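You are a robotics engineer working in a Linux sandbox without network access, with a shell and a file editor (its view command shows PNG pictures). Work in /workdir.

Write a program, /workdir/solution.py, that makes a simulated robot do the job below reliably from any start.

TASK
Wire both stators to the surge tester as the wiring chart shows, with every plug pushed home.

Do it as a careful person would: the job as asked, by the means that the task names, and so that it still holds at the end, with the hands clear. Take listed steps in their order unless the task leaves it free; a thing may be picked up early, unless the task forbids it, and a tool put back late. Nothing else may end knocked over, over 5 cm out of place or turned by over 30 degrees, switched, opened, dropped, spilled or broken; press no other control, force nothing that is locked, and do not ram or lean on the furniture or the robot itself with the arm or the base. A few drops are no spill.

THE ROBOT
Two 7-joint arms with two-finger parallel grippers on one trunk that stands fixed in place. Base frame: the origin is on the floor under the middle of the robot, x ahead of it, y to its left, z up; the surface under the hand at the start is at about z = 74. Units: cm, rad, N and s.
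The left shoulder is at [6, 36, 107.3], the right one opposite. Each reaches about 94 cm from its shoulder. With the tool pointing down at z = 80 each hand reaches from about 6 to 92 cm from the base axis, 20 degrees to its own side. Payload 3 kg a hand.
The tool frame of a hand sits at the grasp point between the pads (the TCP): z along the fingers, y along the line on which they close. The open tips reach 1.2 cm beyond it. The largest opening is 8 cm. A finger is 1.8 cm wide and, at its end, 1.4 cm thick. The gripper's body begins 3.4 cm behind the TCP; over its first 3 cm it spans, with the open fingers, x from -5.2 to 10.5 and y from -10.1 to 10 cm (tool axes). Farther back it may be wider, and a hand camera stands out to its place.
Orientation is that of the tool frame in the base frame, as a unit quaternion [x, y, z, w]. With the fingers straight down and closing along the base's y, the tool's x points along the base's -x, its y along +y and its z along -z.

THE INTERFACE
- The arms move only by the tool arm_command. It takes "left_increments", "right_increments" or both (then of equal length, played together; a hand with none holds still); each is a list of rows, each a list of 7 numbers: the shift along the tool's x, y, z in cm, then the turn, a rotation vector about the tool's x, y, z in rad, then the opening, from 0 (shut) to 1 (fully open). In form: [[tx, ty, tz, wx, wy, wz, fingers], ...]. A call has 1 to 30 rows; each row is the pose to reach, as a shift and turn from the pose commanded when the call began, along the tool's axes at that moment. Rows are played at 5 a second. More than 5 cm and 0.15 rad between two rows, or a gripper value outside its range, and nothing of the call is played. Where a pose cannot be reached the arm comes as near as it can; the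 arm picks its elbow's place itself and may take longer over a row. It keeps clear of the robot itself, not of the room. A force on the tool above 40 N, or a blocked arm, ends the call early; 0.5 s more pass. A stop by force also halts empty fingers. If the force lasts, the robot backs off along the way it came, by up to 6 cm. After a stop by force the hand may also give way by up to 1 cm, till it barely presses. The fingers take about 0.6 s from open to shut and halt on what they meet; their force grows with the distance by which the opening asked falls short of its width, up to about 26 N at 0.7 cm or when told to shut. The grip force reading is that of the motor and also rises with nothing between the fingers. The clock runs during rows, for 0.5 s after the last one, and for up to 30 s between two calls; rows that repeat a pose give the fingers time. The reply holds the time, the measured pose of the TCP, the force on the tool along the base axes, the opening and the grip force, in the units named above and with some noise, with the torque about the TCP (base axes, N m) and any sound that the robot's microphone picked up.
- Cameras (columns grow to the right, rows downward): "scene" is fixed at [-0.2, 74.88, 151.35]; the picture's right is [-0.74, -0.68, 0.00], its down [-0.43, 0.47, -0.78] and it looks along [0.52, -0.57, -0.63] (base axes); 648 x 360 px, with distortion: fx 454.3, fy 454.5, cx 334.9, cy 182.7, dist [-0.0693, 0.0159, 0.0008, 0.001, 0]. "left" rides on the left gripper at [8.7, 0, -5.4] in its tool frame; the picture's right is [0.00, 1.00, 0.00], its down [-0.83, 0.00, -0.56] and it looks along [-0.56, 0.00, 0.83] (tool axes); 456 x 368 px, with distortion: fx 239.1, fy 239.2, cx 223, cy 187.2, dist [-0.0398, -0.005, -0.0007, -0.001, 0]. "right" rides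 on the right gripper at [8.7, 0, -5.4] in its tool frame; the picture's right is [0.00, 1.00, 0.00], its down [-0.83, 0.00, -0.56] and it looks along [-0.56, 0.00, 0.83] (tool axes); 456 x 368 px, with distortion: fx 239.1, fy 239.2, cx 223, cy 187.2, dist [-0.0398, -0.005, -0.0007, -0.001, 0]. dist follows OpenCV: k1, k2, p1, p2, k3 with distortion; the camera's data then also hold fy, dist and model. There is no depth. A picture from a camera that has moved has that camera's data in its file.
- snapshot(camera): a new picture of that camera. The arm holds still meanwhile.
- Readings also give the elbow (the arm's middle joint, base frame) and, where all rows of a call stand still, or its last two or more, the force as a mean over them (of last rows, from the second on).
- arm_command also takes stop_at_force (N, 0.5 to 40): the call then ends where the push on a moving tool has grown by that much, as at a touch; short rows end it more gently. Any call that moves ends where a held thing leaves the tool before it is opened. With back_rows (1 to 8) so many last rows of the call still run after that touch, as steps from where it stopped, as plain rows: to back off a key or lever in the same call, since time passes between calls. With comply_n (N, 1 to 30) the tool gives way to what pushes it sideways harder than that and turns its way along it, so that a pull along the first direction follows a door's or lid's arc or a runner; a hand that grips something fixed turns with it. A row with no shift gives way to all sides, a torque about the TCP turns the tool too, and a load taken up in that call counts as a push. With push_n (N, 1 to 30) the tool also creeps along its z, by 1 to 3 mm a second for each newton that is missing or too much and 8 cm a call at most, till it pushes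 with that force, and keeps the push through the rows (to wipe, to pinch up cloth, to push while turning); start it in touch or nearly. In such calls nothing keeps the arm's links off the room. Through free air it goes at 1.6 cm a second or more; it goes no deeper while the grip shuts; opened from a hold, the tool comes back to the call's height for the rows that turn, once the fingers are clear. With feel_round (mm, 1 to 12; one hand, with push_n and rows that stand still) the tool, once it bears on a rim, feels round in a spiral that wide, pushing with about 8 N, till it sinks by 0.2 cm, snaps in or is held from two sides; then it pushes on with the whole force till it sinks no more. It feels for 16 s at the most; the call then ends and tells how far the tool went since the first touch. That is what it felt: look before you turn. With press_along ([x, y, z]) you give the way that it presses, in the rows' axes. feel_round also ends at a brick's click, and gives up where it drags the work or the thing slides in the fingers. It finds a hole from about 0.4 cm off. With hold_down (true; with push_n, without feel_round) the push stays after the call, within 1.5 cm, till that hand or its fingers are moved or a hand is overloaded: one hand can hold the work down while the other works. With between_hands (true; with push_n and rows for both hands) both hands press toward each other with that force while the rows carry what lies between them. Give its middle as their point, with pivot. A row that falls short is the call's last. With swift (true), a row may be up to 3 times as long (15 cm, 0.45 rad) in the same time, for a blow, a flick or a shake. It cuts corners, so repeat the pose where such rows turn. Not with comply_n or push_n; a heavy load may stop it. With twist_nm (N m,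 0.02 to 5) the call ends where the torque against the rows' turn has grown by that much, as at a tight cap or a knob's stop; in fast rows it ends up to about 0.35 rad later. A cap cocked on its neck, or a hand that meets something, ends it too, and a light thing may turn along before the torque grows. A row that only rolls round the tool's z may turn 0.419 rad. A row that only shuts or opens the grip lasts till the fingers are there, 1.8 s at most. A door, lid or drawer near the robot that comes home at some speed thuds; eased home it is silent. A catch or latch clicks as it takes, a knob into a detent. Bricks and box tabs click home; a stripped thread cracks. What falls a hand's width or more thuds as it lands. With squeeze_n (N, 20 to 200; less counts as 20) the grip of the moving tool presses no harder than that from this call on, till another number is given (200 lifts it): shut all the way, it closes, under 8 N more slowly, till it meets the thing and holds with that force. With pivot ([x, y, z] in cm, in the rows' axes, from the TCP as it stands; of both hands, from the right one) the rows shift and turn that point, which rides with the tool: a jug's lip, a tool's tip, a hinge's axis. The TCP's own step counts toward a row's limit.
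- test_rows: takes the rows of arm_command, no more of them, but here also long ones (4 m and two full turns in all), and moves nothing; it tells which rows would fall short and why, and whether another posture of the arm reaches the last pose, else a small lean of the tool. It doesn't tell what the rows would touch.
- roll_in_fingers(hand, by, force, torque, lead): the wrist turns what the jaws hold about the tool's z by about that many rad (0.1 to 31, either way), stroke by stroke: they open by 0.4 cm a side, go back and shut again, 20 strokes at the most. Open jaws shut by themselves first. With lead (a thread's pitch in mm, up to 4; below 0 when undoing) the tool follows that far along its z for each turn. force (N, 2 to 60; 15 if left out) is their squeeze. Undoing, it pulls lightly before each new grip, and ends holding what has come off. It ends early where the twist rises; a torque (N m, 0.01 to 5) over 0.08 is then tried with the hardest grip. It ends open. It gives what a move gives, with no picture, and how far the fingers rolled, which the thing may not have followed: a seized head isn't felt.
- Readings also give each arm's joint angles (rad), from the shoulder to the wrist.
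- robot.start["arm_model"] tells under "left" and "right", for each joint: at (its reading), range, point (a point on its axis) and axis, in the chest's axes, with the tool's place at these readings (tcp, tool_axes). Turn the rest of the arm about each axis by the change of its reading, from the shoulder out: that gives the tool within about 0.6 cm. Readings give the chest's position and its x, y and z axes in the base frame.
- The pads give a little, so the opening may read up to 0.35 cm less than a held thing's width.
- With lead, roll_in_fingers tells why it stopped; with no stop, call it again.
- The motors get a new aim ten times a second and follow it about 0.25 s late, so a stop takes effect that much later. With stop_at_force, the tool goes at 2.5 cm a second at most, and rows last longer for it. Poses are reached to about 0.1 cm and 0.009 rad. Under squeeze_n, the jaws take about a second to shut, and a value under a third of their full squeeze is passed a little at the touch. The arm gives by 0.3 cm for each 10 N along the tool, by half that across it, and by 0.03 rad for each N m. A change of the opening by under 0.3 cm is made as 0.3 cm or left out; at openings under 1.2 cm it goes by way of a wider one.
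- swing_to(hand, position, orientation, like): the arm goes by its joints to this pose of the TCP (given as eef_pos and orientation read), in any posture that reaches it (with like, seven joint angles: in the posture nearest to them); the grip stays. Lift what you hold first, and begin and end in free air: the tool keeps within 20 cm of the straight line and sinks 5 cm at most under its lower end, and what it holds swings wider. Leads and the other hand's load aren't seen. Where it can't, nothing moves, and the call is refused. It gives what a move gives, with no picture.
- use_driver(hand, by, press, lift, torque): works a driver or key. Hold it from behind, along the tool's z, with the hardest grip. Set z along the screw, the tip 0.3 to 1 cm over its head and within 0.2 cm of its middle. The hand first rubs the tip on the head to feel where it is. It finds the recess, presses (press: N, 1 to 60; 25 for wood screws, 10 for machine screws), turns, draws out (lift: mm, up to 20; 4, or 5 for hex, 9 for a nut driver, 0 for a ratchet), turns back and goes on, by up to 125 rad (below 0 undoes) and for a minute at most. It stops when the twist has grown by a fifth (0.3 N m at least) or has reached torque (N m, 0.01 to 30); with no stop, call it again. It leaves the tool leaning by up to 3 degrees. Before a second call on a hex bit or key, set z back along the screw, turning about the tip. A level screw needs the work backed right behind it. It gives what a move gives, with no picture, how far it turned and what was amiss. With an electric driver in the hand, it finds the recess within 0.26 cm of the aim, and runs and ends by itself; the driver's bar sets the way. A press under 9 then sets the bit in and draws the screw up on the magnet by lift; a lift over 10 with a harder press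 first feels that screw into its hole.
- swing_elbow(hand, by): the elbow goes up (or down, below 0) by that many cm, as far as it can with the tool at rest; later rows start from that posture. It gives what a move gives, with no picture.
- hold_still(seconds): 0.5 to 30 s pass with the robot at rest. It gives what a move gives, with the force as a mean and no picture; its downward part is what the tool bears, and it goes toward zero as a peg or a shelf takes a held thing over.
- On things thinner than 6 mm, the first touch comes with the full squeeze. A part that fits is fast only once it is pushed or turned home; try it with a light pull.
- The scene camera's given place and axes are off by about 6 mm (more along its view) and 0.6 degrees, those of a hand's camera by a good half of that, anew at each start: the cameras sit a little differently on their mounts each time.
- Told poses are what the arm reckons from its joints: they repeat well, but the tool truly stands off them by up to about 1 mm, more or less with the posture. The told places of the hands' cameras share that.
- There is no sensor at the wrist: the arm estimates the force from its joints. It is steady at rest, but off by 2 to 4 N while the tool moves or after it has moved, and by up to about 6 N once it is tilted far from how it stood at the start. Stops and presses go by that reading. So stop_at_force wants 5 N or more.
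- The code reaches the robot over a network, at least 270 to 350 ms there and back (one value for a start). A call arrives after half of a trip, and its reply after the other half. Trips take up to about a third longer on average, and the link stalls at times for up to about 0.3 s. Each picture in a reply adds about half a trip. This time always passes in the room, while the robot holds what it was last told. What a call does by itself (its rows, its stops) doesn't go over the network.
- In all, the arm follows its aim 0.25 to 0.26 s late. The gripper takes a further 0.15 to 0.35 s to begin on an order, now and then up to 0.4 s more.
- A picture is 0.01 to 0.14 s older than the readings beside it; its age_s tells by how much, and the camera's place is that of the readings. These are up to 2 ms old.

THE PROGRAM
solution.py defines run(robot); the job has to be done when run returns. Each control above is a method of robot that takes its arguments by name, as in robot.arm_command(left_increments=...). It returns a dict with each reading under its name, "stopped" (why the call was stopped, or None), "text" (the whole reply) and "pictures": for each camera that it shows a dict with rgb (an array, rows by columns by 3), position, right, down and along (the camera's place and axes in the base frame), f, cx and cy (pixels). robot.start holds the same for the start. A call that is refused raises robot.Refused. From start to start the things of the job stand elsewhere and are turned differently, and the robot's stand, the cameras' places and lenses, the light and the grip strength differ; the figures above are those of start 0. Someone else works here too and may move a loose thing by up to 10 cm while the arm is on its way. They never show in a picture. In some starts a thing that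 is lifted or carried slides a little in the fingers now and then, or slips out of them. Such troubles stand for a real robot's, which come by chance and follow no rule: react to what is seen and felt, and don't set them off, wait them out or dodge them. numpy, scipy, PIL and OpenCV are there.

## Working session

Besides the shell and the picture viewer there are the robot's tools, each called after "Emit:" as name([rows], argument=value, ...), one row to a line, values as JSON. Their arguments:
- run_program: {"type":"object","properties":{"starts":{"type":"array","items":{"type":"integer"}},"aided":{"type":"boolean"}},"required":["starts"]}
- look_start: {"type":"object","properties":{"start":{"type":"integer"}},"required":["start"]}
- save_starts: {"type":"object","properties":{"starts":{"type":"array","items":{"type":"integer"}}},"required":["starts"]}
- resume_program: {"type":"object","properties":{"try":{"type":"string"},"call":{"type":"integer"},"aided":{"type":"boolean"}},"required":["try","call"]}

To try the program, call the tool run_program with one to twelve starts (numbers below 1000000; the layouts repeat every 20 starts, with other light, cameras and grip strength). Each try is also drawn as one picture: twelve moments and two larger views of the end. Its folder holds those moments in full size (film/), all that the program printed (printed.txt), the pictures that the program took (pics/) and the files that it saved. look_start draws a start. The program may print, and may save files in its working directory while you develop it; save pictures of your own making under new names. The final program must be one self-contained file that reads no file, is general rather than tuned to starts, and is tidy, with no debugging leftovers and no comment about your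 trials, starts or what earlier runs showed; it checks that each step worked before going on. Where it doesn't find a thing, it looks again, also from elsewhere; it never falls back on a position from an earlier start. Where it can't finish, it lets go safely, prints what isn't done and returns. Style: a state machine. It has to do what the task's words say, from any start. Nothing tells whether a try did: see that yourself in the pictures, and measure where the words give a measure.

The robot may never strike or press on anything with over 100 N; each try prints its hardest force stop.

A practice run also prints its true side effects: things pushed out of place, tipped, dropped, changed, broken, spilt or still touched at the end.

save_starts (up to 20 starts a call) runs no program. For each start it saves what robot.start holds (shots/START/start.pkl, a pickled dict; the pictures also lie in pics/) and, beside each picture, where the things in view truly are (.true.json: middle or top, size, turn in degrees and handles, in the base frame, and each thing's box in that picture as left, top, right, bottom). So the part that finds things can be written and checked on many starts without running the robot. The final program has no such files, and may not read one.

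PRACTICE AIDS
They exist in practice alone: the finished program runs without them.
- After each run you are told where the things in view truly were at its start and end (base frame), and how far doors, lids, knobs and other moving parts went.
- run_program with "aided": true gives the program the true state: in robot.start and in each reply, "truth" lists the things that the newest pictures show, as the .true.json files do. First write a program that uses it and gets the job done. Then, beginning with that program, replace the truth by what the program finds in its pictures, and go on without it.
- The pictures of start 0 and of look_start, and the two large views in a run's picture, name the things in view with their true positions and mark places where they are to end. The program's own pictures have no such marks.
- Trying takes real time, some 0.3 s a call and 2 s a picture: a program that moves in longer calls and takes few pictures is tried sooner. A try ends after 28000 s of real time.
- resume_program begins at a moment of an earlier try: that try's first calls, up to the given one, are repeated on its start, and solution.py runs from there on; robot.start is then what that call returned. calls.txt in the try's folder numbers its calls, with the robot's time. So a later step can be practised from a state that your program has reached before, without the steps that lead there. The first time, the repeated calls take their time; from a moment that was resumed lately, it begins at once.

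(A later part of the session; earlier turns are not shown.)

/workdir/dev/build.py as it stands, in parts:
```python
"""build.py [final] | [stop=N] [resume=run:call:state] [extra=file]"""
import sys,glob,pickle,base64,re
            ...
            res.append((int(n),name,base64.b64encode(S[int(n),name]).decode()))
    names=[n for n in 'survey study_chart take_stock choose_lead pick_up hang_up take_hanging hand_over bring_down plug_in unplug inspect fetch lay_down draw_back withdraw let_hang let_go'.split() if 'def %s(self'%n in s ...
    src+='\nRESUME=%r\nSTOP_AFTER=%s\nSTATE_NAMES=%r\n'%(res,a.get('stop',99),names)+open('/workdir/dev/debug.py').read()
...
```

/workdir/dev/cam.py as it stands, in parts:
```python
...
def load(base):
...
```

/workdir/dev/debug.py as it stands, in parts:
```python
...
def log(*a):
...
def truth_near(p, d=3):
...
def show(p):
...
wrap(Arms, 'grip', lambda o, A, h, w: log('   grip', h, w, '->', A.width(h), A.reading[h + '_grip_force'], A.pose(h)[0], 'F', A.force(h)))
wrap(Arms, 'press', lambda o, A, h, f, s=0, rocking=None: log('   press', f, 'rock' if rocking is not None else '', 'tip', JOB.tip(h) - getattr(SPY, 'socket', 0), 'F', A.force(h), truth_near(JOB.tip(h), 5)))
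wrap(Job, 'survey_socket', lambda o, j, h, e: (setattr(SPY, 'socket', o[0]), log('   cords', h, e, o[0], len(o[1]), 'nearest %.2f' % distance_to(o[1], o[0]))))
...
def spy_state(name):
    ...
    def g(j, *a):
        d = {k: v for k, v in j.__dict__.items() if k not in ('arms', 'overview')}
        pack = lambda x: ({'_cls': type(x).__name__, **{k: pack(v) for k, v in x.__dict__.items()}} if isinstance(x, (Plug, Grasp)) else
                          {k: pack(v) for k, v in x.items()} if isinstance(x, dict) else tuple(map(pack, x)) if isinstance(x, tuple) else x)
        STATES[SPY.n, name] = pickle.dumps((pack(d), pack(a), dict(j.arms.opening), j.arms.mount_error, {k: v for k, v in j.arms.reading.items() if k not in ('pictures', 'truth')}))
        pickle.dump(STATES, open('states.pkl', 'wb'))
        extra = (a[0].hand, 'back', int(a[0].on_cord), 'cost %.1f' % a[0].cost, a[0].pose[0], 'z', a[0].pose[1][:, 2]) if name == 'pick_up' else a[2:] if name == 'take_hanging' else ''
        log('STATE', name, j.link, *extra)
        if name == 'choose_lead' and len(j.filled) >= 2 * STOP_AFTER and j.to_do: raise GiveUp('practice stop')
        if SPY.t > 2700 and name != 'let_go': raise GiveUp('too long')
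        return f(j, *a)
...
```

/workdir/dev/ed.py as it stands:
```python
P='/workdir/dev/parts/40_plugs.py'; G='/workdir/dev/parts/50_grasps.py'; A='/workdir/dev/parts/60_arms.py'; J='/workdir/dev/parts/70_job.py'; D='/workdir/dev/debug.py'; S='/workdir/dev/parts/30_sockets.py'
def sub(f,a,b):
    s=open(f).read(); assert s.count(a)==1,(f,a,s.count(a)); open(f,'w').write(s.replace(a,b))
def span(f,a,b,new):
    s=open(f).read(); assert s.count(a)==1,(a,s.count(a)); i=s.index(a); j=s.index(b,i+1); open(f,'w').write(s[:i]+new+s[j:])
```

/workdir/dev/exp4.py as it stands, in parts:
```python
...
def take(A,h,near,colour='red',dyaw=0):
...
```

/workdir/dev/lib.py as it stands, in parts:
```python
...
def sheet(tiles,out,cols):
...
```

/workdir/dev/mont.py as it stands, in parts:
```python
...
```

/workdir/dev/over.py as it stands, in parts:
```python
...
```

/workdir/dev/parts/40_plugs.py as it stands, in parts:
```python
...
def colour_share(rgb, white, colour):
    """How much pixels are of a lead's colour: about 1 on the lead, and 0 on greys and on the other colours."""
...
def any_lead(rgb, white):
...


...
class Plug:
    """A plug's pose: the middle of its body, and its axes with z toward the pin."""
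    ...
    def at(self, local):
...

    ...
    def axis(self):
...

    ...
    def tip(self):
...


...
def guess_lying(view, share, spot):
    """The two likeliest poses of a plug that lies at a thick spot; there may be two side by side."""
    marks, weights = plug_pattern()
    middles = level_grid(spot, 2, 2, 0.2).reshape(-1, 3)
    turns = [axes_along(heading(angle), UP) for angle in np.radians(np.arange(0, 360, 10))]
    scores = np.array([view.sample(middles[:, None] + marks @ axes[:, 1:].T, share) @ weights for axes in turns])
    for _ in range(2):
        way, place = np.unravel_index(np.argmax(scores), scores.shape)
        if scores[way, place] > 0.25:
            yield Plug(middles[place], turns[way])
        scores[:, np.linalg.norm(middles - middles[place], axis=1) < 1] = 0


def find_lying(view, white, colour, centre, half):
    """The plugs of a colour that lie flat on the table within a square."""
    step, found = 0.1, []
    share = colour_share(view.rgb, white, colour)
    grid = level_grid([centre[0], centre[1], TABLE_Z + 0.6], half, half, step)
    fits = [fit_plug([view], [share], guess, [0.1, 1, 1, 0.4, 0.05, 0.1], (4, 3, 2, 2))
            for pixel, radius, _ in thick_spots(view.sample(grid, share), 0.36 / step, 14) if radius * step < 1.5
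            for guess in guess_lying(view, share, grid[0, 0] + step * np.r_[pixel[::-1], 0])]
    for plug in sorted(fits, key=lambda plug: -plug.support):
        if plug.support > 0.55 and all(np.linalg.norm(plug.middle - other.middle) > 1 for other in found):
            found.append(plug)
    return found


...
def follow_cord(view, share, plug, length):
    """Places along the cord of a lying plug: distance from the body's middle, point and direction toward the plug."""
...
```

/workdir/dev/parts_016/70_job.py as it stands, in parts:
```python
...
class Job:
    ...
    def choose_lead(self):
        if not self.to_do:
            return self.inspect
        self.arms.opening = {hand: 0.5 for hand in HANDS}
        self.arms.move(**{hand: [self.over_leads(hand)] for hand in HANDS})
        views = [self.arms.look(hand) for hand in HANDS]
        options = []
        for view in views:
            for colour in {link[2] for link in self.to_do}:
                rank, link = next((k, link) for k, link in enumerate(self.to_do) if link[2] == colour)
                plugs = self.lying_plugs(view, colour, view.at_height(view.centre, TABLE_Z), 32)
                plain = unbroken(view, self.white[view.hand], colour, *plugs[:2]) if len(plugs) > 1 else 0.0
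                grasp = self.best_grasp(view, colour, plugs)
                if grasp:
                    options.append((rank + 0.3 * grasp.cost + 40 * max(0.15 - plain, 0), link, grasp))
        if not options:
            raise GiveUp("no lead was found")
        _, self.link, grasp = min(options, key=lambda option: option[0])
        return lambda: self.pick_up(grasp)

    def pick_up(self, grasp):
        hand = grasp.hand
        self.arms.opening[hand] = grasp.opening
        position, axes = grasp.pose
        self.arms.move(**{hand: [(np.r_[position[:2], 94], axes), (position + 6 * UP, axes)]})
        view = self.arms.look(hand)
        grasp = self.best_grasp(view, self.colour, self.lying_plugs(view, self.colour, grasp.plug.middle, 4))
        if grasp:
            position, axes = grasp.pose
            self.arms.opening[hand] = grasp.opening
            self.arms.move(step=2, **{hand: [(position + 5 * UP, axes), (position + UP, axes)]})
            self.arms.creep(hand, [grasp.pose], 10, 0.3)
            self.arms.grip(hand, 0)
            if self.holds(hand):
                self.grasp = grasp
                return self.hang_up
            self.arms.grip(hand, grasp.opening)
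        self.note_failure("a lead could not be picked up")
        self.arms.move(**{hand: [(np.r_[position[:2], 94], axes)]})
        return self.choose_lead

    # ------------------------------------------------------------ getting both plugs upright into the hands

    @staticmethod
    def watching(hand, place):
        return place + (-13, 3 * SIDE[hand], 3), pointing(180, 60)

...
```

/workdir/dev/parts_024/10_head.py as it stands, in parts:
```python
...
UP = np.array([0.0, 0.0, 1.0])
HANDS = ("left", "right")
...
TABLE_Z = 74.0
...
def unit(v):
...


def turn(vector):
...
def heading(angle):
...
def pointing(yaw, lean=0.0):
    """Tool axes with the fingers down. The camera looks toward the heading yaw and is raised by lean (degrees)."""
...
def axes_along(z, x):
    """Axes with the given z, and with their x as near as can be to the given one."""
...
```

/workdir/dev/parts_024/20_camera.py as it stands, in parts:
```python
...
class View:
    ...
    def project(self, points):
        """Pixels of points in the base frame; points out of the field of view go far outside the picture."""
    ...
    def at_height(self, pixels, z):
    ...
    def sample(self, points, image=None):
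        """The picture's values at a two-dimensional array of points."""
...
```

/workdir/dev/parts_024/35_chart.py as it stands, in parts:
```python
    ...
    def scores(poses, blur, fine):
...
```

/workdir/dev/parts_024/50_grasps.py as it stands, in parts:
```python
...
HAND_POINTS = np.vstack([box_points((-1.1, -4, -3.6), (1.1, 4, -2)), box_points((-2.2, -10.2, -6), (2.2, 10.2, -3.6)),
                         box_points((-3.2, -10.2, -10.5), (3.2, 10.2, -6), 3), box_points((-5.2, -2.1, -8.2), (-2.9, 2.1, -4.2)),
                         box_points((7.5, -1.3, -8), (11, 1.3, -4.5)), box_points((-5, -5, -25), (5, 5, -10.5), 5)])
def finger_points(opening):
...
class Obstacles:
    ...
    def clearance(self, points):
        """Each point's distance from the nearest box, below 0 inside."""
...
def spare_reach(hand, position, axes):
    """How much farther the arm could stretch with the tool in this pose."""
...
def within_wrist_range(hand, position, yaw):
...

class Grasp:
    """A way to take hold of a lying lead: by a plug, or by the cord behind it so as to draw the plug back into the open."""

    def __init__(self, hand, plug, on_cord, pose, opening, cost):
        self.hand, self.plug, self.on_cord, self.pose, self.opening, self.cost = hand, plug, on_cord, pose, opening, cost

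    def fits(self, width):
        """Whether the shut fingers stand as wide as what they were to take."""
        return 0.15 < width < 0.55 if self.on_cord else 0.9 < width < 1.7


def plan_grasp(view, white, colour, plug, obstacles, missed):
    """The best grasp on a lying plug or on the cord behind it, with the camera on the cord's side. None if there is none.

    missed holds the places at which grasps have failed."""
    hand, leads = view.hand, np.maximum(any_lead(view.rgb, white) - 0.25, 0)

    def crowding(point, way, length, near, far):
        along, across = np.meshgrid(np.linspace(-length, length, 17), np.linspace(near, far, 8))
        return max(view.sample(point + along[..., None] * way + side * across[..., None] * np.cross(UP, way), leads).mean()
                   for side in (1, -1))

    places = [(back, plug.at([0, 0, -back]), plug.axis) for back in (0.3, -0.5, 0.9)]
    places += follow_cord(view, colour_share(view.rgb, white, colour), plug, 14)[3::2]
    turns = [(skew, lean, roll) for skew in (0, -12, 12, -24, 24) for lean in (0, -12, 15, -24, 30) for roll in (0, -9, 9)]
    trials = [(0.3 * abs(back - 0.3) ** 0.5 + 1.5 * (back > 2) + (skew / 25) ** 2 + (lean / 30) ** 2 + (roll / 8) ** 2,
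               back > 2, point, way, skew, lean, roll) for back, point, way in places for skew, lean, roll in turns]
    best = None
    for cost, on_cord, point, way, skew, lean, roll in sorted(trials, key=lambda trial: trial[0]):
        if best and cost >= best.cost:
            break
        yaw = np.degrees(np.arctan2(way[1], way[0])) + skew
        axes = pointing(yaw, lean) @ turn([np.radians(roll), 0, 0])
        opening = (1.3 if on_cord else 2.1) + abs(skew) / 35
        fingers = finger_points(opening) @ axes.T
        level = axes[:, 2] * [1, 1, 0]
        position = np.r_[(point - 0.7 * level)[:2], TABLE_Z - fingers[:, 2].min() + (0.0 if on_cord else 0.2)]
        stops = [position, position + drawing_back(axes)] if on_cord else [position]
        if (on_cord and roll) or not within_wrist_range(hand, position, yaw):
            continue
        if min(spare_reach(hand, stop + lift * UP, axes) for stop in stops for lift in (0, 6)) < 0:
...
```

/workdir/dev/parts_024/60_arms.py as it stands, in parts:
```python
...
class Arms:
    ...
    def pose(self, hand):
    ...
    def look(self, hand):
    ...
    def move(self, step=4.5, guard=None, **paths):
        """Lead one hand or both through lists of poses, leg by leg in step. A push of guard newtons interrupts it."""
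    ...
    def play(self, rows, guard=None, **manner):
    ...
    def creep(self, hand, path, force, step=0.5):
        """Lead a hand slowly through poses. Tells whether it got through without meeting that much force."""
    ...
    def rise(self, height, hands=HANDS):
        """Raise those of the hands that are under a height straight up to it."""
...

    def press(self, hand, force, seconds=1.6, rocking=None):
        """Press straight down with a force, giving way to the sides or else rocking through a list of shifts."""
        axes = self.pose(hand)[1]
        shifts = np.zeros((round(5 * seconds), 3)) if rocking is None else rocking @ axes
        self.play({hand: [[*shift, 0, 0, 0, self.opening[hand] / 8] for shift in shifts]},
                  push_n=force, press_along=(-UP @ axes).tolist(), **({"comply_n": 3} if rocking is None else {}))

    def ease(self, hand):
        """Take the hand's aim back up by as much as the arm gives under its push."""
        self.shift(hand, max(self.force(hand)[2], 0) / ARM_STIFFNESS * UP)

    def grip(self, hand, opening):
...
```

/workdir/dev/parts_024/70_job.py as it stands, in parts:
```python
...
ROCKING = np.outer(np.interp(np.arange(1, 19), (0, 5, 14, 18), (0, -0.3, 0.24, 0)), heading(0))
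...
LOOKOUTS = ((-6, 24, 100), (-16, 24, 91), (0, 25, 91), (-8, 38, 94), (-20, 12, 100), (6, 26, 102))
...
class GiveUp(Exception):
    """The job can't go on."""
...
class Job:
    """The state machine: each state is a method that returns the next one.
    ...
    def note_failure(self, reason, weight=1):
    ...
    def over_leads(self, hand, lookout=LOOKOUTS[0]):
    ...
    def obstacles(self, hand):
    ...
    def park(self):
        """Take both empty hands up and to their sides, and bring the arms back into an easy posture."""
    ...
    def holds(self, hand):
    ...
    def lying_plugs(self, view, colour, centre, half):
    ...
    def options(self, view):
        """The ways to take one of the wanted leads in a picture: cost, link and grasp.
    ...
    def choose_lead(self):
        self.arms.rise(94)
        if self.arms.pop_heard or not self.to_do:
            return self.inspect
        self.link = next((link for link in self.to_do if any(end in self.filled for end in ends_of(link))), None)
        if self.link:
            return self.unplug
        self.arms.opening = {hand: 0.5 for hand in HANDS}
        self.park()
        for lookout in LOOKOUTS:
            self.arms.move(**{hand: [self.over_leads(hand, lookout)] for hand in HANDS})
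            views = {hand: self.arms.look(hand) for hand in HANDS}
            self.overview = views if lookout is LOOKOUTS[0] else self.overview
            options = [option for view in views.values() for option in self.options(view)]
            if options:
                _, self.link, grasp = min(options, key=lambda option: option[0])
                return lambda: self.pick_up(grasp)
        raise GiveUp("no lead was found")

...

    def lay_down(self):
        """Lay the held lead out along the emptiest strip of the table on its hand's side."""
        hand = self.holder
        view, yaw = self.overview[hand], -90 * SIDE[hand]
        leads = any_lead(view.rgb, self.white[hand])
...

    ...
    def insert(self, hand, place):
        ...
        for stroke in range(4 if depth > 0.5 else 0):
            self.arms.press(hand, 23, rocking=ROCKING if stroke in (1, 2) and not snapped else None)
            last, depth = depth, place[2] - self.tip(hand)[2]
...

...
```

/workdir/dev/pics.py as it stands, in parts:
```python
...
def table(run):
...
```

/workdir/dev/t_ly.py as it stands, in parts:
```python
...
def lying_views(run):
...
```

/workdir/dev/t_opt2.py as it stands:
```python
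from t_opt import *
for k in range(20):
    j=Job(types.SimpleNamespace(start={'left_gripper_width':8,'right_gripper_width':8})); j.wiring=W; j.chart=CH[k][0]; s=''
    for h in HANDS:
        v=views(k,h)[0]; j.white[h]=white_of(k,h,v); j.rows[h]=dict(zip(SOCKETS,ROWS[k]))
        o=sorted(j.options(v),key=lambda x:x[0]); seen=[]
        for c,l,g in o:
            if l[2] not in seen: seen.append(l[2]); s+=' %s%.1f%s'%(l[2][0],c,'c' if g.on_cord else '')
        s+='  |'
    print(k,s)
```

```bash
cd /workdir/dev; cat > t_pin.py <<'E'
from t_opt import *
from t_ly import lying_views
R=pickle.load(open('/tmp/ly2.pkl','rb'))
def pin(view,p):
    along,across=np.meshgrid(np.r_[1.9:3.05:0.2],np.linspace(-0.6,0.6,9),indexing='ij')
    sideways=unit(np.cross(p.axis,p.middle-view.position))
    l=np.log(view.sample(p.middle+along[...,None]*p.axis+across[...,None]*sideways)[...,2]+4).mean(0)
    return min(l[:2].max(),l[-2:].max())-l[3:6].min()
def ahead(view,share,plug):
    along,across=np.meshgrid(np.r_[2.1:3.3:0.2],[-0.55,-0.42,0.42,0.55])
    sideways=unit(np.cross(plug.axis,plug.middle-view.position))
    return view.sample(plug.middle+along[...,None]*plug.axis+across[...,None]*sideways,share).mean()
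out=[]
for run in sorted({r[0] for r in R}):
    for j,c,st,v in lying_views(run):
        for r in R:
            if r[:2]==(run,c):
                p=Plug(r[4],axes_along(r[7],UP)); ob=j.obstacles(v.hand)
                out.append((*r,pin(v,p),ahead(v,colour_share(v.rgb,j.white[v.hand],r[3]),p),ob.clearance(p.middle[None])[0]))
pickle.dump(out,open('/tmp/ly4.pkl','wb'))
A=np.array([(r[5],r[6],*r[8:]) for r in out]); g=(A[:,0]>.88)&(A[:,4]>1)
print(np.percentile(A[g],[0,1,3,10,50,95,100],axis=0))
for name,c,d in (('loop',(64,-43),3),('mid',(57.5,-33.7),2.5),('true',(54.2,-29),1)):
    B=np.array([a for a,r in zip(A,out) if r[0]=='024_start48' and r[1]>530 and r[3]=='yellow' and np.linalg.norm(r[4][:2]-c)<d]); print(name,len(B)); print(np.percentile(B[:,:4],[0,10,50,90,100],axis=0).T)
E
time python3 t_pin.py
```

```text
[[ 0.88   0.455 -0.313  0.     3.565]
 [ 0.881  0.763  0.012  0.     4.547]
 [ 0.884  0.842  0.098  0.     5.068]
 [ 0.894  0.897  0.201  0.     6.046]
 [ 0.945  1.124  0.356  0.012  8.446]
 [ 0.978  1.296  0.733  0.121 13.127]
 [ 0.989  1.35   1.058  0.323 37.662]]
loop 42
[[ 0.712  0.745  0.8    0.822  0.926]
 [ 0.39   0.766  0.812  0.839  0.912]
 [-0.366  0.     0.376  1.009  1.153]
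 [ 0.     0.005  0.095  0.176  0.422]]
mid 54
[[ 0.55   0.565  0.618  0.824  0.843]
 [-0.061  0.033  0.262  0.328  0.884]
 [-0.164  0.355  0.508  0.965  1.451]
 [ 0.038  0.182  0.241  0.414  0.819]]
true 99
[[ 0.551  0.643  0.751  0.842  0.88 ]
 [ 0.544  0.661  0.81   1.017  1.167]
 [-0.18   0.14   0.276  0.473  0.615]
 [ 0.     0.086  0.1    0.114  0.343]]
real	0m13.001s
user	0m10.363s
sys	0m2.803s
```

```bash
cd /workdir/dev; cat > t_show.py <<'E'
from t_opt import *
from t_ly import lying_views
R=pickle.load(open('/tmp/ly4.pkl','rb'))
want=[('023_start45',120),('024_start42',113),('023_start55',381),('024_start57',123),('023_start50',408),('023_start45',36),('024_start48',830),('024_start47',422)]
tiles=[]
for run,cc in want:
    for j,c,st,v in lying_views(run):
        if c==cc:
            im=v.rgb.astype(np.uint8).copy(); im=cv2.resize(im,None,fx=1.04,fy=1.04)
            for r in R:
                if r[:2]==(run,c):
                    a,b=(v.project(np.array([r[4],r[4]+3*r[7]]))*1.04).astype(int); cv2.line(im,tuple(a.tolist()),tuple(b.tolist()),(255,0,255),1); cv2.putText(im,'%.2f'%r[5],tuple((a+[4,-4]).tolist()),0,0.35,(0,0,0),1)
            tiles.append(im); break
sheet(tiles,'/tmp/a.png',4)
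E
python3 t_show.py
```

```text
(no output)
```

View /tmp/a.png

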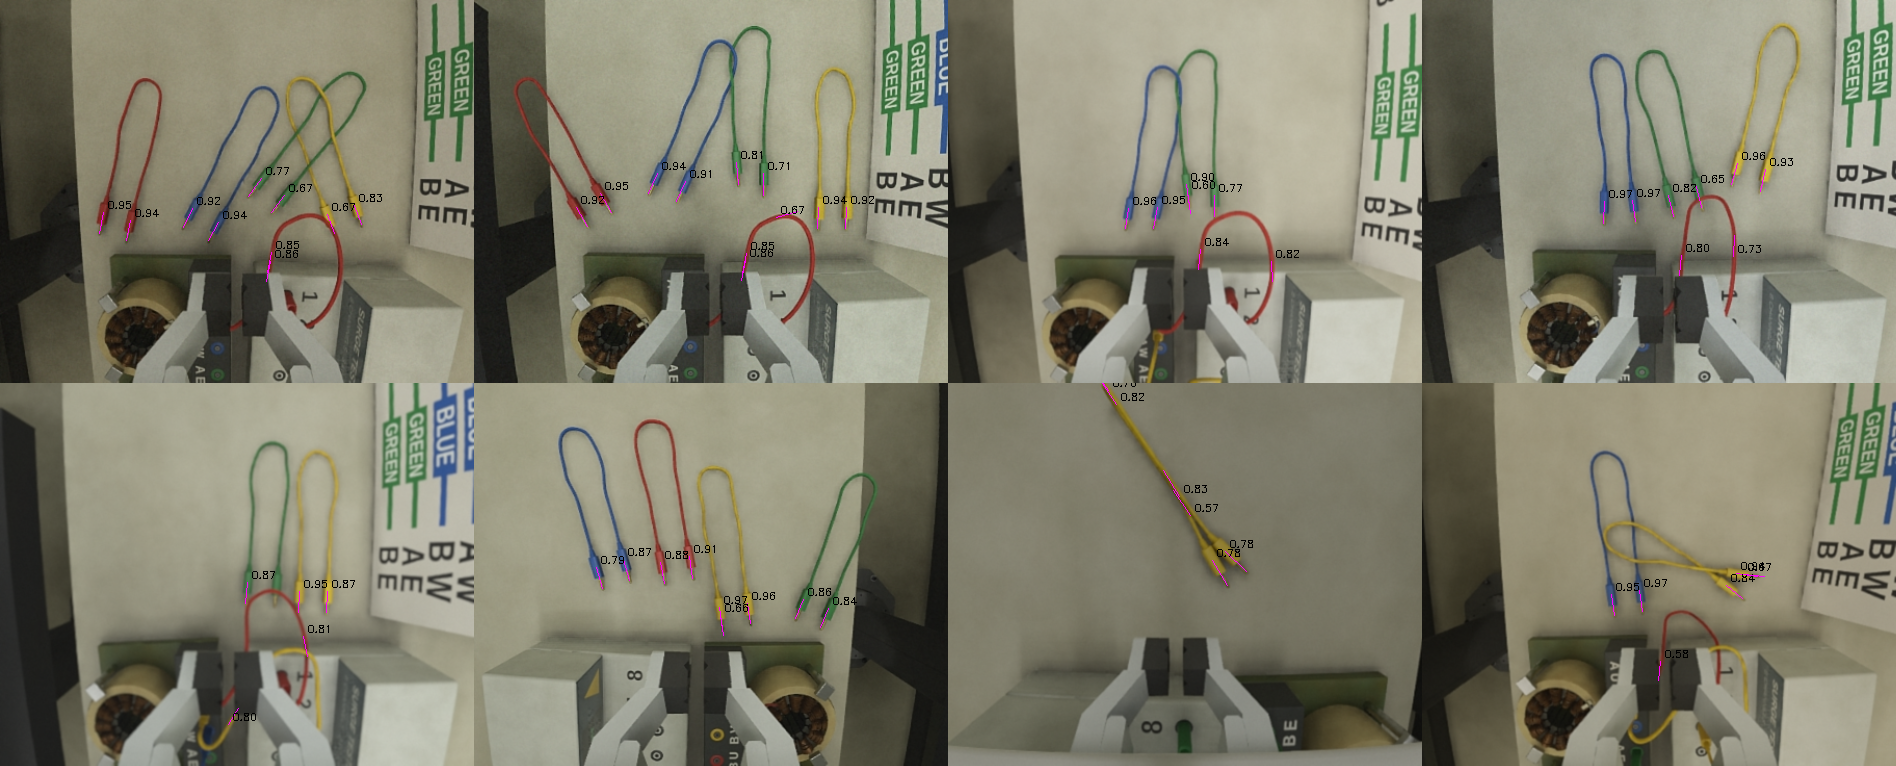

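```bash
cd /workdir/dev; cat > t_pin.py <<'E'
from t_opt import *
from t_ly import lying_views
R=pickle.load(open('/tmp/ly2.pkl','rb'))
def steps(view,share,plug):
    sideways=unit(np.cross(plug.axis,plug.middle-view.position))
    def width(lo,hi):
        along,across=np.meshgrid(np.linspace(lo,hi,5),np.linspace(-0.7,0.7,15))
        return view.sample(plug.middle+along[...,None]*plug.axis+across[...,None]*sideways,share).mean()
    b=width(-1,1); return width(2.1,3)/b,width(-3.6,-2.6)/b
out=[]
for run in sorted({r[0] for r in R}):
    for j,c,st,v in lying_views(run):
        for r in R:
            if r[:2]==(run,c):
                p=Plug(r[4],axes_along(r[7],UP)); ob=j.obstacles(v.hand)
                out.append((*r,*steps(v,colour_share(v.rgb,j.white[v.hand],r[3]),p),ob.clearance(p.middle[None])[0]))
pickle.dump(out,open('/tmp/ly4.pkl','wb'))
A=np.array([(r[5],r[6],*r[8:]) for r in out]); g=(A[:,0]>.88)&(A[:,4]>1)
print(np.percentile(A[g],[0,1,3,10,50,90,97,99,100],axis=0).T)
for name,c,d in (('loop',(64,-43),3),('mid',(57.5,-33.7),2.5),('true',(54.2,-29),1)):
    B=np.array([a for a,r in zip(A,out) if r[0]=='024_start48' and r[1]>530 and r[3]=='yellow' and np.linalg.norm(r[4][:2]-c)<d]); print(name,len(B)); print(np.percentile(B[:,:4],[0,10,50,90,100],axis=0).T)
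B=np.array([a for a,r in zip(A,out) if r[0]=='024_start49' and r[1]>300 and r[3]=='red' and r[4][1]<-30]); print('49',len(B)); print(np.percentile(B[:,:4],[0,10,50,90,100],axis=0).T)
B=np.array([a for a,r in zip(A,out) if r[1]>60 and r[3]=='red' and 0<r[4][1]<20 and r[5]<.88]); print('raised',len(B)); print(np.percentile(B[:,:4],[0,10,50,90,100],axis=0).T)
E
time python3 t_pin.py
```

```text
[[ 0.88   0.881  0.884  0.894  0.945  0.975  0.98   0.983  0.989]
 [ 0.455  0.763  0.842  0.897  1.124  1.274  1.313  1.327  1.35 ]
 [ 0.     0.     0.     0.     0.037  0.244  0.28   0.336  0.547]
 [ 0.     0.195  0.23   0.257  0.357  0.435  0.461  0.509  1.117]
 [ 3.565  4.547  5.068  6.046  8.446 12.165 13.719 19.141 37.662]]
loop 42
[[0.712 0.745 0.8   0.822 0.926]
 [0.39  0.766 0.812 0.839 0.912]
 [0.    0.017 0.35  0.791 1.011]
 [0.94  0.947 0.985 1.139 1.36 ]]
mid 54
[[ 0.55   0.565  0.618  0.824  0.843]
 [-0.061  0.033  0.262  0.328  0.884]
 [ 0.046  0.68   0.744  0.861  1.12 ]
 [ 0.9    1.12   1.284  1.532  1.606]]
true 99
[[0.551 0.643 0.751 0.842 0.88 ]
 [0.544 0.661 0.81  1.017 1.167]
 [0.    0.188 0.231 0.248 0.532]
 [0.468 0.506 0.557 0.67  0.702]]
49 31
[[0.582 0.607 0.703 0.873 0.962]
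 [0.627 0.704 0.846 0.929 1.212]
 [0.    0.038 0.05  0.06  0.116]
 [0.064 0.508 0.694 0.741 0.79 ]]
raised 155
[[0.556 0.662 0.812 0.852 0.865]
 [0.064 0.389 0.679 0.91  0.97 ]
 [0.004 0.012 0.261 0.924 1.081]
 [0.005 0.629 0.886 0.942 1.069]]
real	0m13.534s
user	0m10.806s
sys	0m2.800s
```

```bash
cd /workdir/dev; python3 - <<'E'
from ed import *
sub(P,'''def find_lying(view''','''def has_shoulders(view, share, plug):
    """Whether the lead is narrower at both ends of a plug's body, unlike a cord that lies double or near the camera."""
    sideways = unit(np.cross(plug.axis, plug.middle - view.position))

    def width(start, end):
        along, across = np.meshgrid(np.linspace(start, end, 5), np.linspace(-0.7, 0.7, 15))
        return view.sample(plug.middle + along[..., None] * plug.axis + across[..., None] * sideways, share).mean()

    return width(2.1, 3) < 0.6 * width(-1, 1) and width(-3.6, -2.6) < 0.82 * width(-1, 1)


def find_lying(view''')
sub(P,'''        if plug.support > 0.55 and all(np.linalg.norm(plug.middle - other.middle) > 1 for other in found):
            found.append(plug)''','''        apart = all(np.any(np.abs((plug.middle - other.middle) @ other.axes) > (1, 0.9, 2.6)) for other in found)
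        if apart and plug.support > 0.55 and has_shoulders(view, share, plug):
            found.append(plug)''')
sub(P,'if scores[way, place] > 0.25:','if scores[way, place] > 0.4:')
E
cat > t_ly3.py <<'E'
from t_opt import *
O=pickle.load(open('/tmp/ly.pkl','rb')); R=pickle.load(open('/tmp/ly2.pkl','rb'))
print(len(O),len(R))
def m(r,X): return [x for x in X if x[:2]==r[:2] and x[3]==r[3] and np.linalg.norm(x[4]-r[4])<0.9]
def out(r): return abs(r[4][1])>12
print('lost'); 
for r in O:
    if not m(r,R) and r[7]<0.24 and out(r): print(r[0],r[1],r[2][:4],r[3],r[4].round(1),'%.2f %.2f %.2f'%r[5:])
print('new'); seen=[]
for r in R:
    if not m(r,O) and out(r) and not any(s[0]==r[0] and np.linalg.norm(s[4]-r[4])<1.2 for s in seen): seen.append(r); print(r[0],r[1],r[2][:4],r[3],r[4].round(1),'%.2f %.2f'%r[5:7])
E
time python3 t_ly2.py; python3 t_ly3.py
```

```text
1382 1425
lost
023_start50 408 choo green [54.2 25.3 74.6] 0.58 0.22 0.00
023_start51 305 pick green [ 53.1 -34.   74.9] 0.91 0.01 0.00
023_start55 618 choo yellow [ 64.9 -13.6  74.6] 0.78 0.18 0.09
023_start55 709 choo yellow [ 64.7 -13.6  74.6] 0.86 0.26 0.04
023_start55 796 choo yellow [ 65.3 -13.5  74.6] 0.77 0.14 0.14
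023_start55 805 choo yellow [ 64.6 -13.6  74.6] 0.84 0.21 0.06
024_start43 516 choo yellow [ 59.7 -18.9  74.6] 0.77 0.27 0.01
024_start43 605 choo yellow [ 59.7 -18.8  74.6] 0.82 0.27 0.04
024_start43 693 choo yellow [ 59.8 -19.2  74.6] 0.77 0.24 0.00
024_start44 116 choo red [ 71.7 -38.9  74.6] 0.81 0.16 0.20
024_start44 215 choo red [ 71.9 -39.2  74.6] 0.74 0.21 0.14
024_start47 422 choo yellow [73.1 27.3 74.6] 0.57 0.61 0.08
024_start47 509 choo yellow [72.9 27.4 74.6] 0.61 0.56 0.09
024_start47 523 choo yellow [67.3 29.1 74.6] 0.83 0.50 0.13
024_start48 764 choo yellow [ 52.8 -28.7  74.6] 0.58 0.50 0.10
024_start48 869 choo yellow [ 52.8 -28.7  74.6] 0.58 0.49 0.10
024_start48 914 choo yellow [ 56.4 -32.2  74.6] 0.55 0.28 0.24
024_start57 471 choo yellow [ 63.7 -13.5  74.6] 0.91 0.10 0.18
024_start57 592 choo yellow [ 62.7 -13.3  74.6] 0.56 0.06 0.17
024_start57 689 choo yellow [ 64.3 -13.2  74.6] 0.72 0.11 0.13
new
023_start45 38 pick yellow [ 59.9 -21.6  74.6] 0.94 0.76
023_start50 38 pick yellow [ 45.6 -23.9  74.8] 0.92 0.84
023_start50 119 choo red [52.3 17.  74.6] 0.70 0.60
023_start50 122 pick blue [41.7 26.4 74.6] 0.93 1.11
023_start50 221 choo red [55.9 22.9 74.6] 0.58 0.20
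023_start50 221 choo yellow [57.3 23.5 74.6] 0.76 0.71
023_start50 411 pick green [50.3 24.9 74.7] 0.94 1.19
023_start51 220 pick green [73.4 23.4 74.7] 0.83 1.27
023_start51 305 pick green [ 52.4 -34.8  74.8] 0.74 0.53
023_start55 38 pick yellow [ 59.4 -35.   74.8] 0.89 0.46
023_start55 508 choo red [68.4 12.  74.6] 0.76 0.32
023_start55 524 pick yellow [ 57.1 -34.9  74.6] 0.85 0.74
023_start55 618 choo red [71.4 13.  74.6] 0.56 0.36
024_start42 38 pick yellow [ 49.3 -29.7  74.7] 0.91 0.92
024_start42 113 choo red [62.1 16.8 74.6] 0.67 0.28
024_start42 197 pick green [ 37.4 -31.2  74.9] 0.90 1.02
024_start42 599 pick green [59.9 22.9 74.7] 0.95 1.20
024_start43 126 pick yellow [ 54.6 -37.5  74.7] 0.93 0.83
024_start47 296 choo yellow [72.  28.  74.6] 0.88 0.76
024_start47 523 choo yellow [66.5 31.1 74.6] 0.62 0.62
024_start48 38 pick yellow [ 50.3 -22.4  74.6] 0.89 0.84
024_start48 113 choo red [59.6 16.8 74.6] 0.86 0.72
024_start48 202 pick green [55.7 28.1 74.7] 0.93 1.35
024_start48 515 pick yellow [ 53.4 -29.3  74.6] 0.58 0.57
024_start48 527 choo yellow [ 54.8 -28.5  74.6] 0.62 0.65
024_start48 799 choo red [54.  17.8 74.6] 0.67 0.49
024_start49 38 pick green [ 53.6 -32.8  74.8] 0.73 1.00
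024_start49 312 choo red [ 68.8 -33.   74.6] 0.76 0.77
024_start49 312 choo red [ 70.7 -33.4  74.6] 0.70 0.88
024_start49 314 pick green [69.  18.2 74.7] 0.93 0.91
024_start49 419 choo red [ 70.4 -40.   74.6] 0.64 0.68
024_start49 433 choo red [ 72.3 -46.7  74.6] 0.60 0.70
024_start49 531 choo red [ 73.7 -45.3  74.6] 0.69 0.85
024_start49 757 choo red [ 74.9 -53.4  74.6] 0.58 0.63
024_start54 38 pick blue [ 74.9 -25.   74.7] 0.74 0.76
024_start54 120 choo red [66.5 18.  74.6] 0.83 0.66
024_start54 202 choo red [70.2 22.8 74.6] 0.67 0.24
024_start54 298 choo yellow [72.1 24.3 74.6] 0.65 0.67
024_start57 126 pick yellow [ 55.8 -35.7  74.8] 0.89 0.83
024_start57 338 pick green [ 47.9 -32.2  74.7] 0.92 0.97
024_start57 841 choo blue [ 63.9 -13.4  74.6] 0.59 0.51
real	3m33.083s
user	5m31.476s
sys	0m14.759s
```

```bash
cd /workdir/dev; python3 - <<'E'
from ed import *
span(P,'def has_shoulders(','def find_lying(','''def has_shoulders(view, share, plug):
    """Whether the lead is narrower at both ends of a plug's body, unlike a cord that lies double or near the camera."""
    sideways = unit(np.cross(plug.axis, plug.middle - view.position))

    def width(start, end, side):
        along, across = np.meshgrid(np.linspace(start, end, 5), side * np.linspace(0, 0.7, 8))
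        return view.sample(plug.middle + along[..., None] * plug.axis + across[..., None] * sideways, share).mean()

    return any(max(width(2.1, 3, side), width(-3.6, -2.6, side)) < 0.6 * width(-1, 1, side) for side in (1, -1))


''')
s=open(G).read(); s=s[:s.index('class Grasp:')]+'''class Grasp:
    """A way to take hold of a lying lead, and the shift that the hand then makes along the table.

    part is "plug" to lift the lead, "cord" to draw the plug back into the open, or "top" to slide it aside."""

    def __init__(self, hand, plug, part, pose, opening, shift):
        self.hand, self.plug, self.part, self.pose, self.opening, self.shift = hand, plug, part, pose, opening, shift
        self.cost = 0

    def fits(self, width):
        """Whether the shut fingers stand as wide as what they were to take."""
        return 0.15 < width < 0.55 if self.part == "cord" else 0.9 < width < 1.7


def plan_grasp(view, white, colour, plug, obstacles, missed):
    """The best way to take hold of a lying lead at one plug, with the camera on the cord's side. None if there is none.

    missed holds the places at which grasps have failed."""
    hand, leads = view.hand, np.maximum(any_lead(view.rgb, white) - 0.25, 0)

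    def crowding(point, way, length, near, far, sides=(1, -1)):
        along, across = np.meshgrid(np.linspace(-length, length, 17), np.linspace(near, far, 8))
        return max(view.sample(point + along[..., None] * way + side * across[..., None] * np.cross(UP, way), leads).mean()
                   for side in sides)

    def grasp_at(part, point, way, side, skew, lean, roll):
        yaw = np.degrees(np.arctan2(way[1], way[0])) + skew
        axes, ahead = pointing(yaw, lean) @ turn([np.radians(roll), 0, 0]), heading(np.radians(yaw))
        aside = side * np.cross(UP, ahead)
        opening, height, shift = {"plug": (2.1, 0.2, np.zeros(3)), "cord": (1.3, 0, -7 * ahead), "top": (0, 0.9, 3.5 * aside)}[part]
        opening += abs(skew) / 35
        fingers, body = finger_points(opening) @ axes.T, HAND_POINTS @ axes.T
        position = np.r_[(point + 1.05 * aside - 0.7 * axes[:, 2])[:2], TABLE_Z + height - fingers[:, 2].min()]
        stops = [position, position + shift]
        if not within_wrist_range(hand, position, yaw) or min(spare_reach(hand, stop + lift * UP, axes) for stop in stops for lift in (0, 6)) < 0:
            return None
        room = min(position[2] + body[:, 2].min() - TABLE_Z - 1,
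                   *(obstacles.clearance(stop + np.vstack([body, fingers])).min() for stop in stops))
        grasp = Grasp(hand, plug, part, (position, axes), opening, shift)
        underneath = crowding(point, ahead, 1.5, 0.9, 4, [side]) if side else crowding(point, ahead, 1.1, opening / 2 - 0.1, opening / 2 + 1.5)
        grasp.cost = 35 * underneath + 400 * underneath ** 2 + (35 * crowding(point, way, 2.5, 0.5, 1.1) if part == "cord" else 0)
        grasp.cost += 4 * max(1.5 - room, 0) + 3 * sum(np.linalg.norm(position - place) < 1.5 for place in missed)
        return grasp if room > 0.2 else None

    leans = (0, -12, 15, -24, 30)
    turns = [((skew / 25) ** 2 + (lean / 30) ** 2 + (roll / 8) ** 2, skew, lean, roll)
             for skew in (0, -12, 12, -24, 24) for lean in leans for roll in (0, -9, 9)]
    trials = [(0.3 * abs(back - 0.3) ** 0.5 + cost, "plug", plug.at([0, 0, -back]), plug.axis, 0, *angles)
              for back in (0.3, -0.5, 0.9) for cost, *angles in turns]
    trials += [(1.5 + 0.3 * back ** 0.5 + cost, "cord", point, way, 0, *angles) for cost, *angles in turns if not angles[2]
               for back, point, way in follow_cord(view, colour_share(view.rgb, white, colour), plug, 14)[3::2]]
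    trials += [(1.6 + (lean / 30) ** 2, "top", plug.middle, plug.axis, side, 0, lean, 0) for side in (1, -1) for lean in leans]
    best = None
    for cost, *trial in sorted(trials, key=lambda trial: trial[0]):
        if best and cost >= best.cost:
            break
        if grasp := grasp_at(*trial):
            grasp.cost += cost
            best = grasp if not best or grasp.cost < best.cost else best
    return best
'''
open(G,'w').write(s)
span(J,'        for lookout in LOOKOUTS:','    def lay_down(','''        options = []
        for lookout in LOOKOUTS:
            self.arms.move(**{hand: [self.over_leads(hand, lookout)] for hand in HANDS})
            views = {hand: self.arms.look(hand) for hand in HANDS}
            self.overview = views if lookout is LOOKOUTS[0] else self.overview
            options += [option for view in views.values() for option in self.options(view)]
            if any(grasp.cost < 3 for _, _, grasp in options):
                break
        if not options:
            raise GiveUp("no lead was found")
        _, self.link, grasp = min(options, key=lambda option: option[0])
        return lambda: self.pick_up(grasp)

    def pick_up(self, planned):
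        hand, (position, axes) = planned.hand, planned.pose
        self.arms.opening[hand] = planned.opening
        height = 6 + 0.7 * np.linalg.norm(position - planned.plug.middle) * (planned.part == "cord")
        self.arms.move(**{hand: [(np.r_[position[:2], 94], axes), (position + height * UP, axes)]})
        view = self.arms.look(hand)
        grasps = [self.plan_grasp(view, self.colour, plug) for plug in self.lying_plugs(view, self.colour, planned.plug.middle, 4)
                  if np.linalg.norm(plug.middle - planned.plug.middle) < 1.8]
        grasp = min(filter(None, grasps), key=lambda grasp: grasp.cost, default=None)
        if grasp:
            position, axes = grasp.pose
            self.arms.opening[hand] = grasp.opening
            self.arms.move(step=2, **{hand: [(position + 5 * UP, axes), (position + 1.8 * UP, axes)]})
            self.arms.creep(hand, [grasp.pose], 10, 0.3)
            if grasp.part == "top":
                return lambda: self.slide_aside(grasp)
            self.arms.grip(hand, 0)
            if self.holds(hand) and grasp.fits(self.arms.width(hand)):
                self.lifter = hand if grasp.part == "plug" else None
                return self.hang_up if self.lifter else lambda: self.draw_back(grasp)
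            self.arms.grip(hand, grasp.opening)
        self.missed.append(position)
        self.note_failure("a lead could not be picked up")
        return self.choose_lead

    def slide_aside(self, grasp):
        """Slide a plug away from its neighbour under the shut fingers."""
        self.arms.press(grasp.hand, 6, shifts=np.linspace(0, 1, 14)[:, None] * grasp.shift)
        self.missed.append(grasp.pose[0])
        self.note_failure("a plug could not be brought into the open")
        return self.choose_lead

    def draw_back(self, grasp):
        """Draw a cord back along the table, so that its plug comes away from what it lay against."""
        position, axes = self.arms.pose(grasp.hand)
        end = position + grasp.shift
        self.arms.creep(grasp.hand, [(position + 1.2 * UP, axes), (end + 1.2 * UP, axes), (end + 0.6 * UP, axes)], 10)
        self.arms.grip(grasp.hand, 1.3)
        self.missed.append(position)
        self.note_failure("a plug could not be brought into the open")
        return self.choose_lead

''')
sub(J,'rocking=ROCKING if','shifts=ROCKING if')
span(A,'    def press(self','    def ease(','''    def press(self, hand, force, seconds=1.6, shifts=None):
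        """Press straight down with a force, giving way to the sides or else going through a list of shifts."""
        axes = self.pose(hand)[1]
        local = np.zeros((round(5 * seconds), 3)) if shifts is None else shifts @ axes
        self.play({hand: [[*shift, 0, 0, 0, self.opening[hand] / 8] for shift in local]},
                  push_n=force, press_along=(-UP @ axes).tolist(), **({"comply_n": 3} if shifts is None else {}))

''')
sub(D,"int(a[0].on_cord)","a[0].part")
sub(D,"s=0, rocking=None: log('   press', f, 'rock' if rocking is not None else '', 'tip', JOB.tip(h) - getattr(SPY, 'socket', 0), 'F', A.force(h), truth_near(JOB.tip(h), 5)))","s=0, shifts=None: log('   press', f, 'rock' if shifts is not None else '', 'tip', JOB.tip(h) - getattr(SPY, 'socket', 0) if JOB.held.get(h) else A.pose(h)[0], 'F', A.force(h)))")
sub('build.py','draw_back withdraw','draw_back slide_aside withdraw')
E
cat > x_slide.py <<'E'

def FIRST(job, n): pass
_choose = Job.choose_lead
def experiment(j):
    A = j.arms
    def see(h, col, near=None):
        A.rise(94); A.opening[h] = 0.5; A.move(**{h: [j.over_leads(h)]}); v = A.look(h)
        ps = j.lying_plugs(v, col, v.at_height(v.centre, 74), 32)
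        log('SEE', h, col, [show(p) for p in ps], 'apart', len(ps) == 2 and round(float(np.linalg.norm(ps[0].middle - ps[1].middle)), 2))
        return v, ps
    def drag(h, p, side, across, along, force, off=1.05):
        yaw = np.degrees(np.arctan2(p.axis[1], p.axis[0])); axes = pointing(yaw); ahead = heading(np.radians(yaw)); aside = side * np.cross(UP, ahead)
        pos = np.r_[(p.middle + off * aside)[:2], 74 + 0.9 + 1.2]
        A.opening[h] = 0; A.move(**{h: [(np.r_[pos[:2], 94], axes), (pos + 1.8 * UP, axes)]})
        r = A.creep(h, [(pos, axes)], 10, 0.3); log('   down', r, A.pose(h)[0], A.force(h)); A.look(h)
        A.press(h, force, shifts=np.linspace(0, 1, 14)[:, None] * (across * aside + along * ahead)); log('DRAG', across, along, force); A.look(h)
    A.opening = {h: 0.5 for h in HANDS}; j.park()
    for h, col, tests in (('left', 'red', [(3.5, 0, 6), (0, -3.5, 6)]), ('right', 'blue', [(-3.2, 0, 6), (2.5, -2.5, 6), (3.5, 0, 4)])):
        for across, along, force in tests:
            v, ps = see(h, col)
            if len(ps) < 2: break
            p, q = ps; side = -np.sign((q.middle - p.middle) @ np.cross(UP, p.axis))
            drag(h, p, side, across, along, force, 1.05 if across >= 0 else -0.2)
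        see(h, col)
Job.choose_lead = experiment
E
python3 build.py extra=x_slide.py; python3 t_opt2.py 2>&1 | tail -3
```

```text
    if l[2] not in seen: seen.append(l[2]); s+=' %s%.1f%s'%(l[2][0],c,'c' if g.on_cord else '')
                                                                             ^^^^^^^^^
AttributeError: 'Grasp' object has no attribute 'on_cord'
```

Emit:
run_program(starts=[48])

```text
start 48: the program ran to its end; ended at 160 s after 77 calls; force stops 0; side effects: none; picture: runs/025_start48/film.png
truly, at the start (base frame, cm): red test lead middle [33.1, 38.2, 74.3]; red plug middle [33.9, 26.6, 74.6], turned 105.0 degrees; red plug middle [37.8, 27.6, 74.6], turned 108.0 degrees; red test lead middle [54.1, -40.1, 74.4]; red plug middle [54.6, -28.8, 74.6], turned -104.0 degrees; red plug middle [58.3, -29.1, 74.6], turned 87.0 degrees; yellow test lead middle [49.6, -33.7, 74.4]; yellow plug middle [46.5, -22.5, 74.6], turned 169.0 degrees; yellow plug middle [50.4, -22.2, 74.6], turned 174.0 degrees; yellow test lead middle [63.4, 36.7, 74.3]; yellow plug middle [63.4, 25.1, 74.6], turned 105.0 degrees; yellow plug middle [67.3, 25.8, 74.6], turned 97.0 degrees; blue test lead middle [69.0, -37.5, 74.3]; blue plug middle [65.9, -26.3, 74.6], turned 89.0 degrees; blue plug middle [69.9, -25.9, 74.6], turned 101.0 degrees; blue test lead middle [48.7, 36.7, 74.3]
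truly, at the end (base frame, cm): red test lead middle [32.4, 38.9, 74.3]; red plug middle [33.9, 26.6, 74.6], turned 118.0 degrees; red plug middle [37.8, 29.5, 74.6], turned 116.0 degrees; red test lead middle [54.1, -40.1, 74.4]; red plug middle [54.6, -28.8, 74.6], turned -104.0 degrees; red plug middle [58.3, -29.1, 74.6], turned 87.0 degrees; yellow test lead middle [49.6, -33.7, 74.4]; yellow plug middle [46.5, -22.5, 74.6], turned 169.0 degrees; yellow plug middle [50.4, -22.2, 74.6], turned 174.0 degrees; yellow test lead middle [63.4, 36.7, 74.3]; yellow plug middle [63.4, 25.1, 74.6], turned 105.0 degrees; yellow plug middle [67.3, 25.8, 74.6], turned 97.0 degrees; blue test lead middle [69.9, -37.9, 74.3]; blue plug middle [66.9, -27.1, 74.6], turned 77.0 degrees; blue plug middle [70.5, -25.9, 74.6], turned 96.0 degrees; blue test lead middle [48.7, 36.7, 74.3]
filled 0 real 104
```

```bash
cd /workdir/dev; grep -E "SEE|DRAG|down|press|STOP|Trace" ../runs/025_start48/log.txt | cut -c1-220; python3 pics.py 025_start48 /tmp/a.png 4 1.0 $(grep -A1 -E "down|DRAG" ../runs/025_start48/log.txt | grep pic | awk '{print $1}' | head -8) > /dev/null
```

```text
35 77 SEE left red ['[37.71 27.96 74.61] ax[ 0.24 -0.97  0.01] s0.96', '[33.84 27.03 74.62] ax[ 0.24 -0.97  0.02] s0.95'] apart 3.98
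37 83    STOPPED stopped in row 6 (left hand): the force on the tool changed by as much as was asked; the c 10
37 83    down False [38.72 28.27 76.4 ] [-1.2 -1.2  2.6]
39 87    press 6 rock tip [42.12 29.1  75.23] F [-3.5 -1.  -0.1]
39 87 DRAG 3.5 0 6
43 93 SEE left red ['[37.99 28.03 74.61] ax[ 0.25 -0.97  0.02] s0.97', '[33.86 27.05 74.62] ax[ 0.25 -0.97  0.02] s0.95'] apart 4.24
45 99    STOPPED stopped in row 6 (left hand): the force on the tool changed by as much as was asked; the c 10
45 99    down False [38.98 28.27 76.4 ] [-2.6  1.1  1.3]
47 103    press 6 rock tip [38.18 31.57 76.4 ] F [ 0.2 -6.8  7.2]
47 103 DRAG 0 -3.5 6
51 109 SEE left red ['[37.76 29.99 74.61] ax[ 0.22 -0.98  0.02] s0.98', '[33.84 27.08 74.62] ax[ 0.24 -0.97  0.01] s0.96'] apart 4.88
53 112 SEE right blue ['[ 65.84 -26.66  74.64] ax[-0.09  1.    0.  ] s0.88', '[ 69.81 -26.29  74.64] ax[-0.09  1.    0.  ] s0.86'] apart 3.99
55 118    down True [ 66.06 -26.67  76.4 ] [-1.8  0.5  5.8]
57 122    press 6 rock tip [ 69.28 -26.34  76.43] F [0.1 0.1 4.5]
57 122 DRAG -3.2 0 6
61 128 SEE right blue ['[ 67.07 -26.51  74.64] ax[-0.1   0.99  0.  ] s0.90', '[ 69.78 -26.28  74.64] ax[-0.1   0.99  0.  ] s0.90'] apart 2.72
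63 134    down True [ 66.07 -26.68  76.4 ] [-2.9 -1.1  6.9]
65 138    press 6 rock tip [ 63.94 -29.11  75.2 ] F [1.8 4.4 6.8]
65 138 DRAG 2.5 -2.5 6
69 143 SEE right blue ['[ 69.8  -26.33  74.64] ax[-0.1   0.99  0.  ] s0.85', '[ 66.67 -27.51  74.65] ax[-0.03  1.    0.  ] s0.85'] apart 3.34
71 149    down True [ 70.89 -26.22  76.4 ] [-1.5 -1.4  4.9]
73 154    press 4 rock tip [ 74.23 -25.88  75.2 ] F [-2.3 -0.3  2.9]
73 154 DRAG 3.5 0 4
77 160 SEE right blue ['[ 66.78 -27.45  74.64] ax[-0.05  1.    0.  ] s0.87', '[ 70.41 -26.3   74.65] ax[-0.05  1.   -0.02] s0.83'] apart 3.8
```

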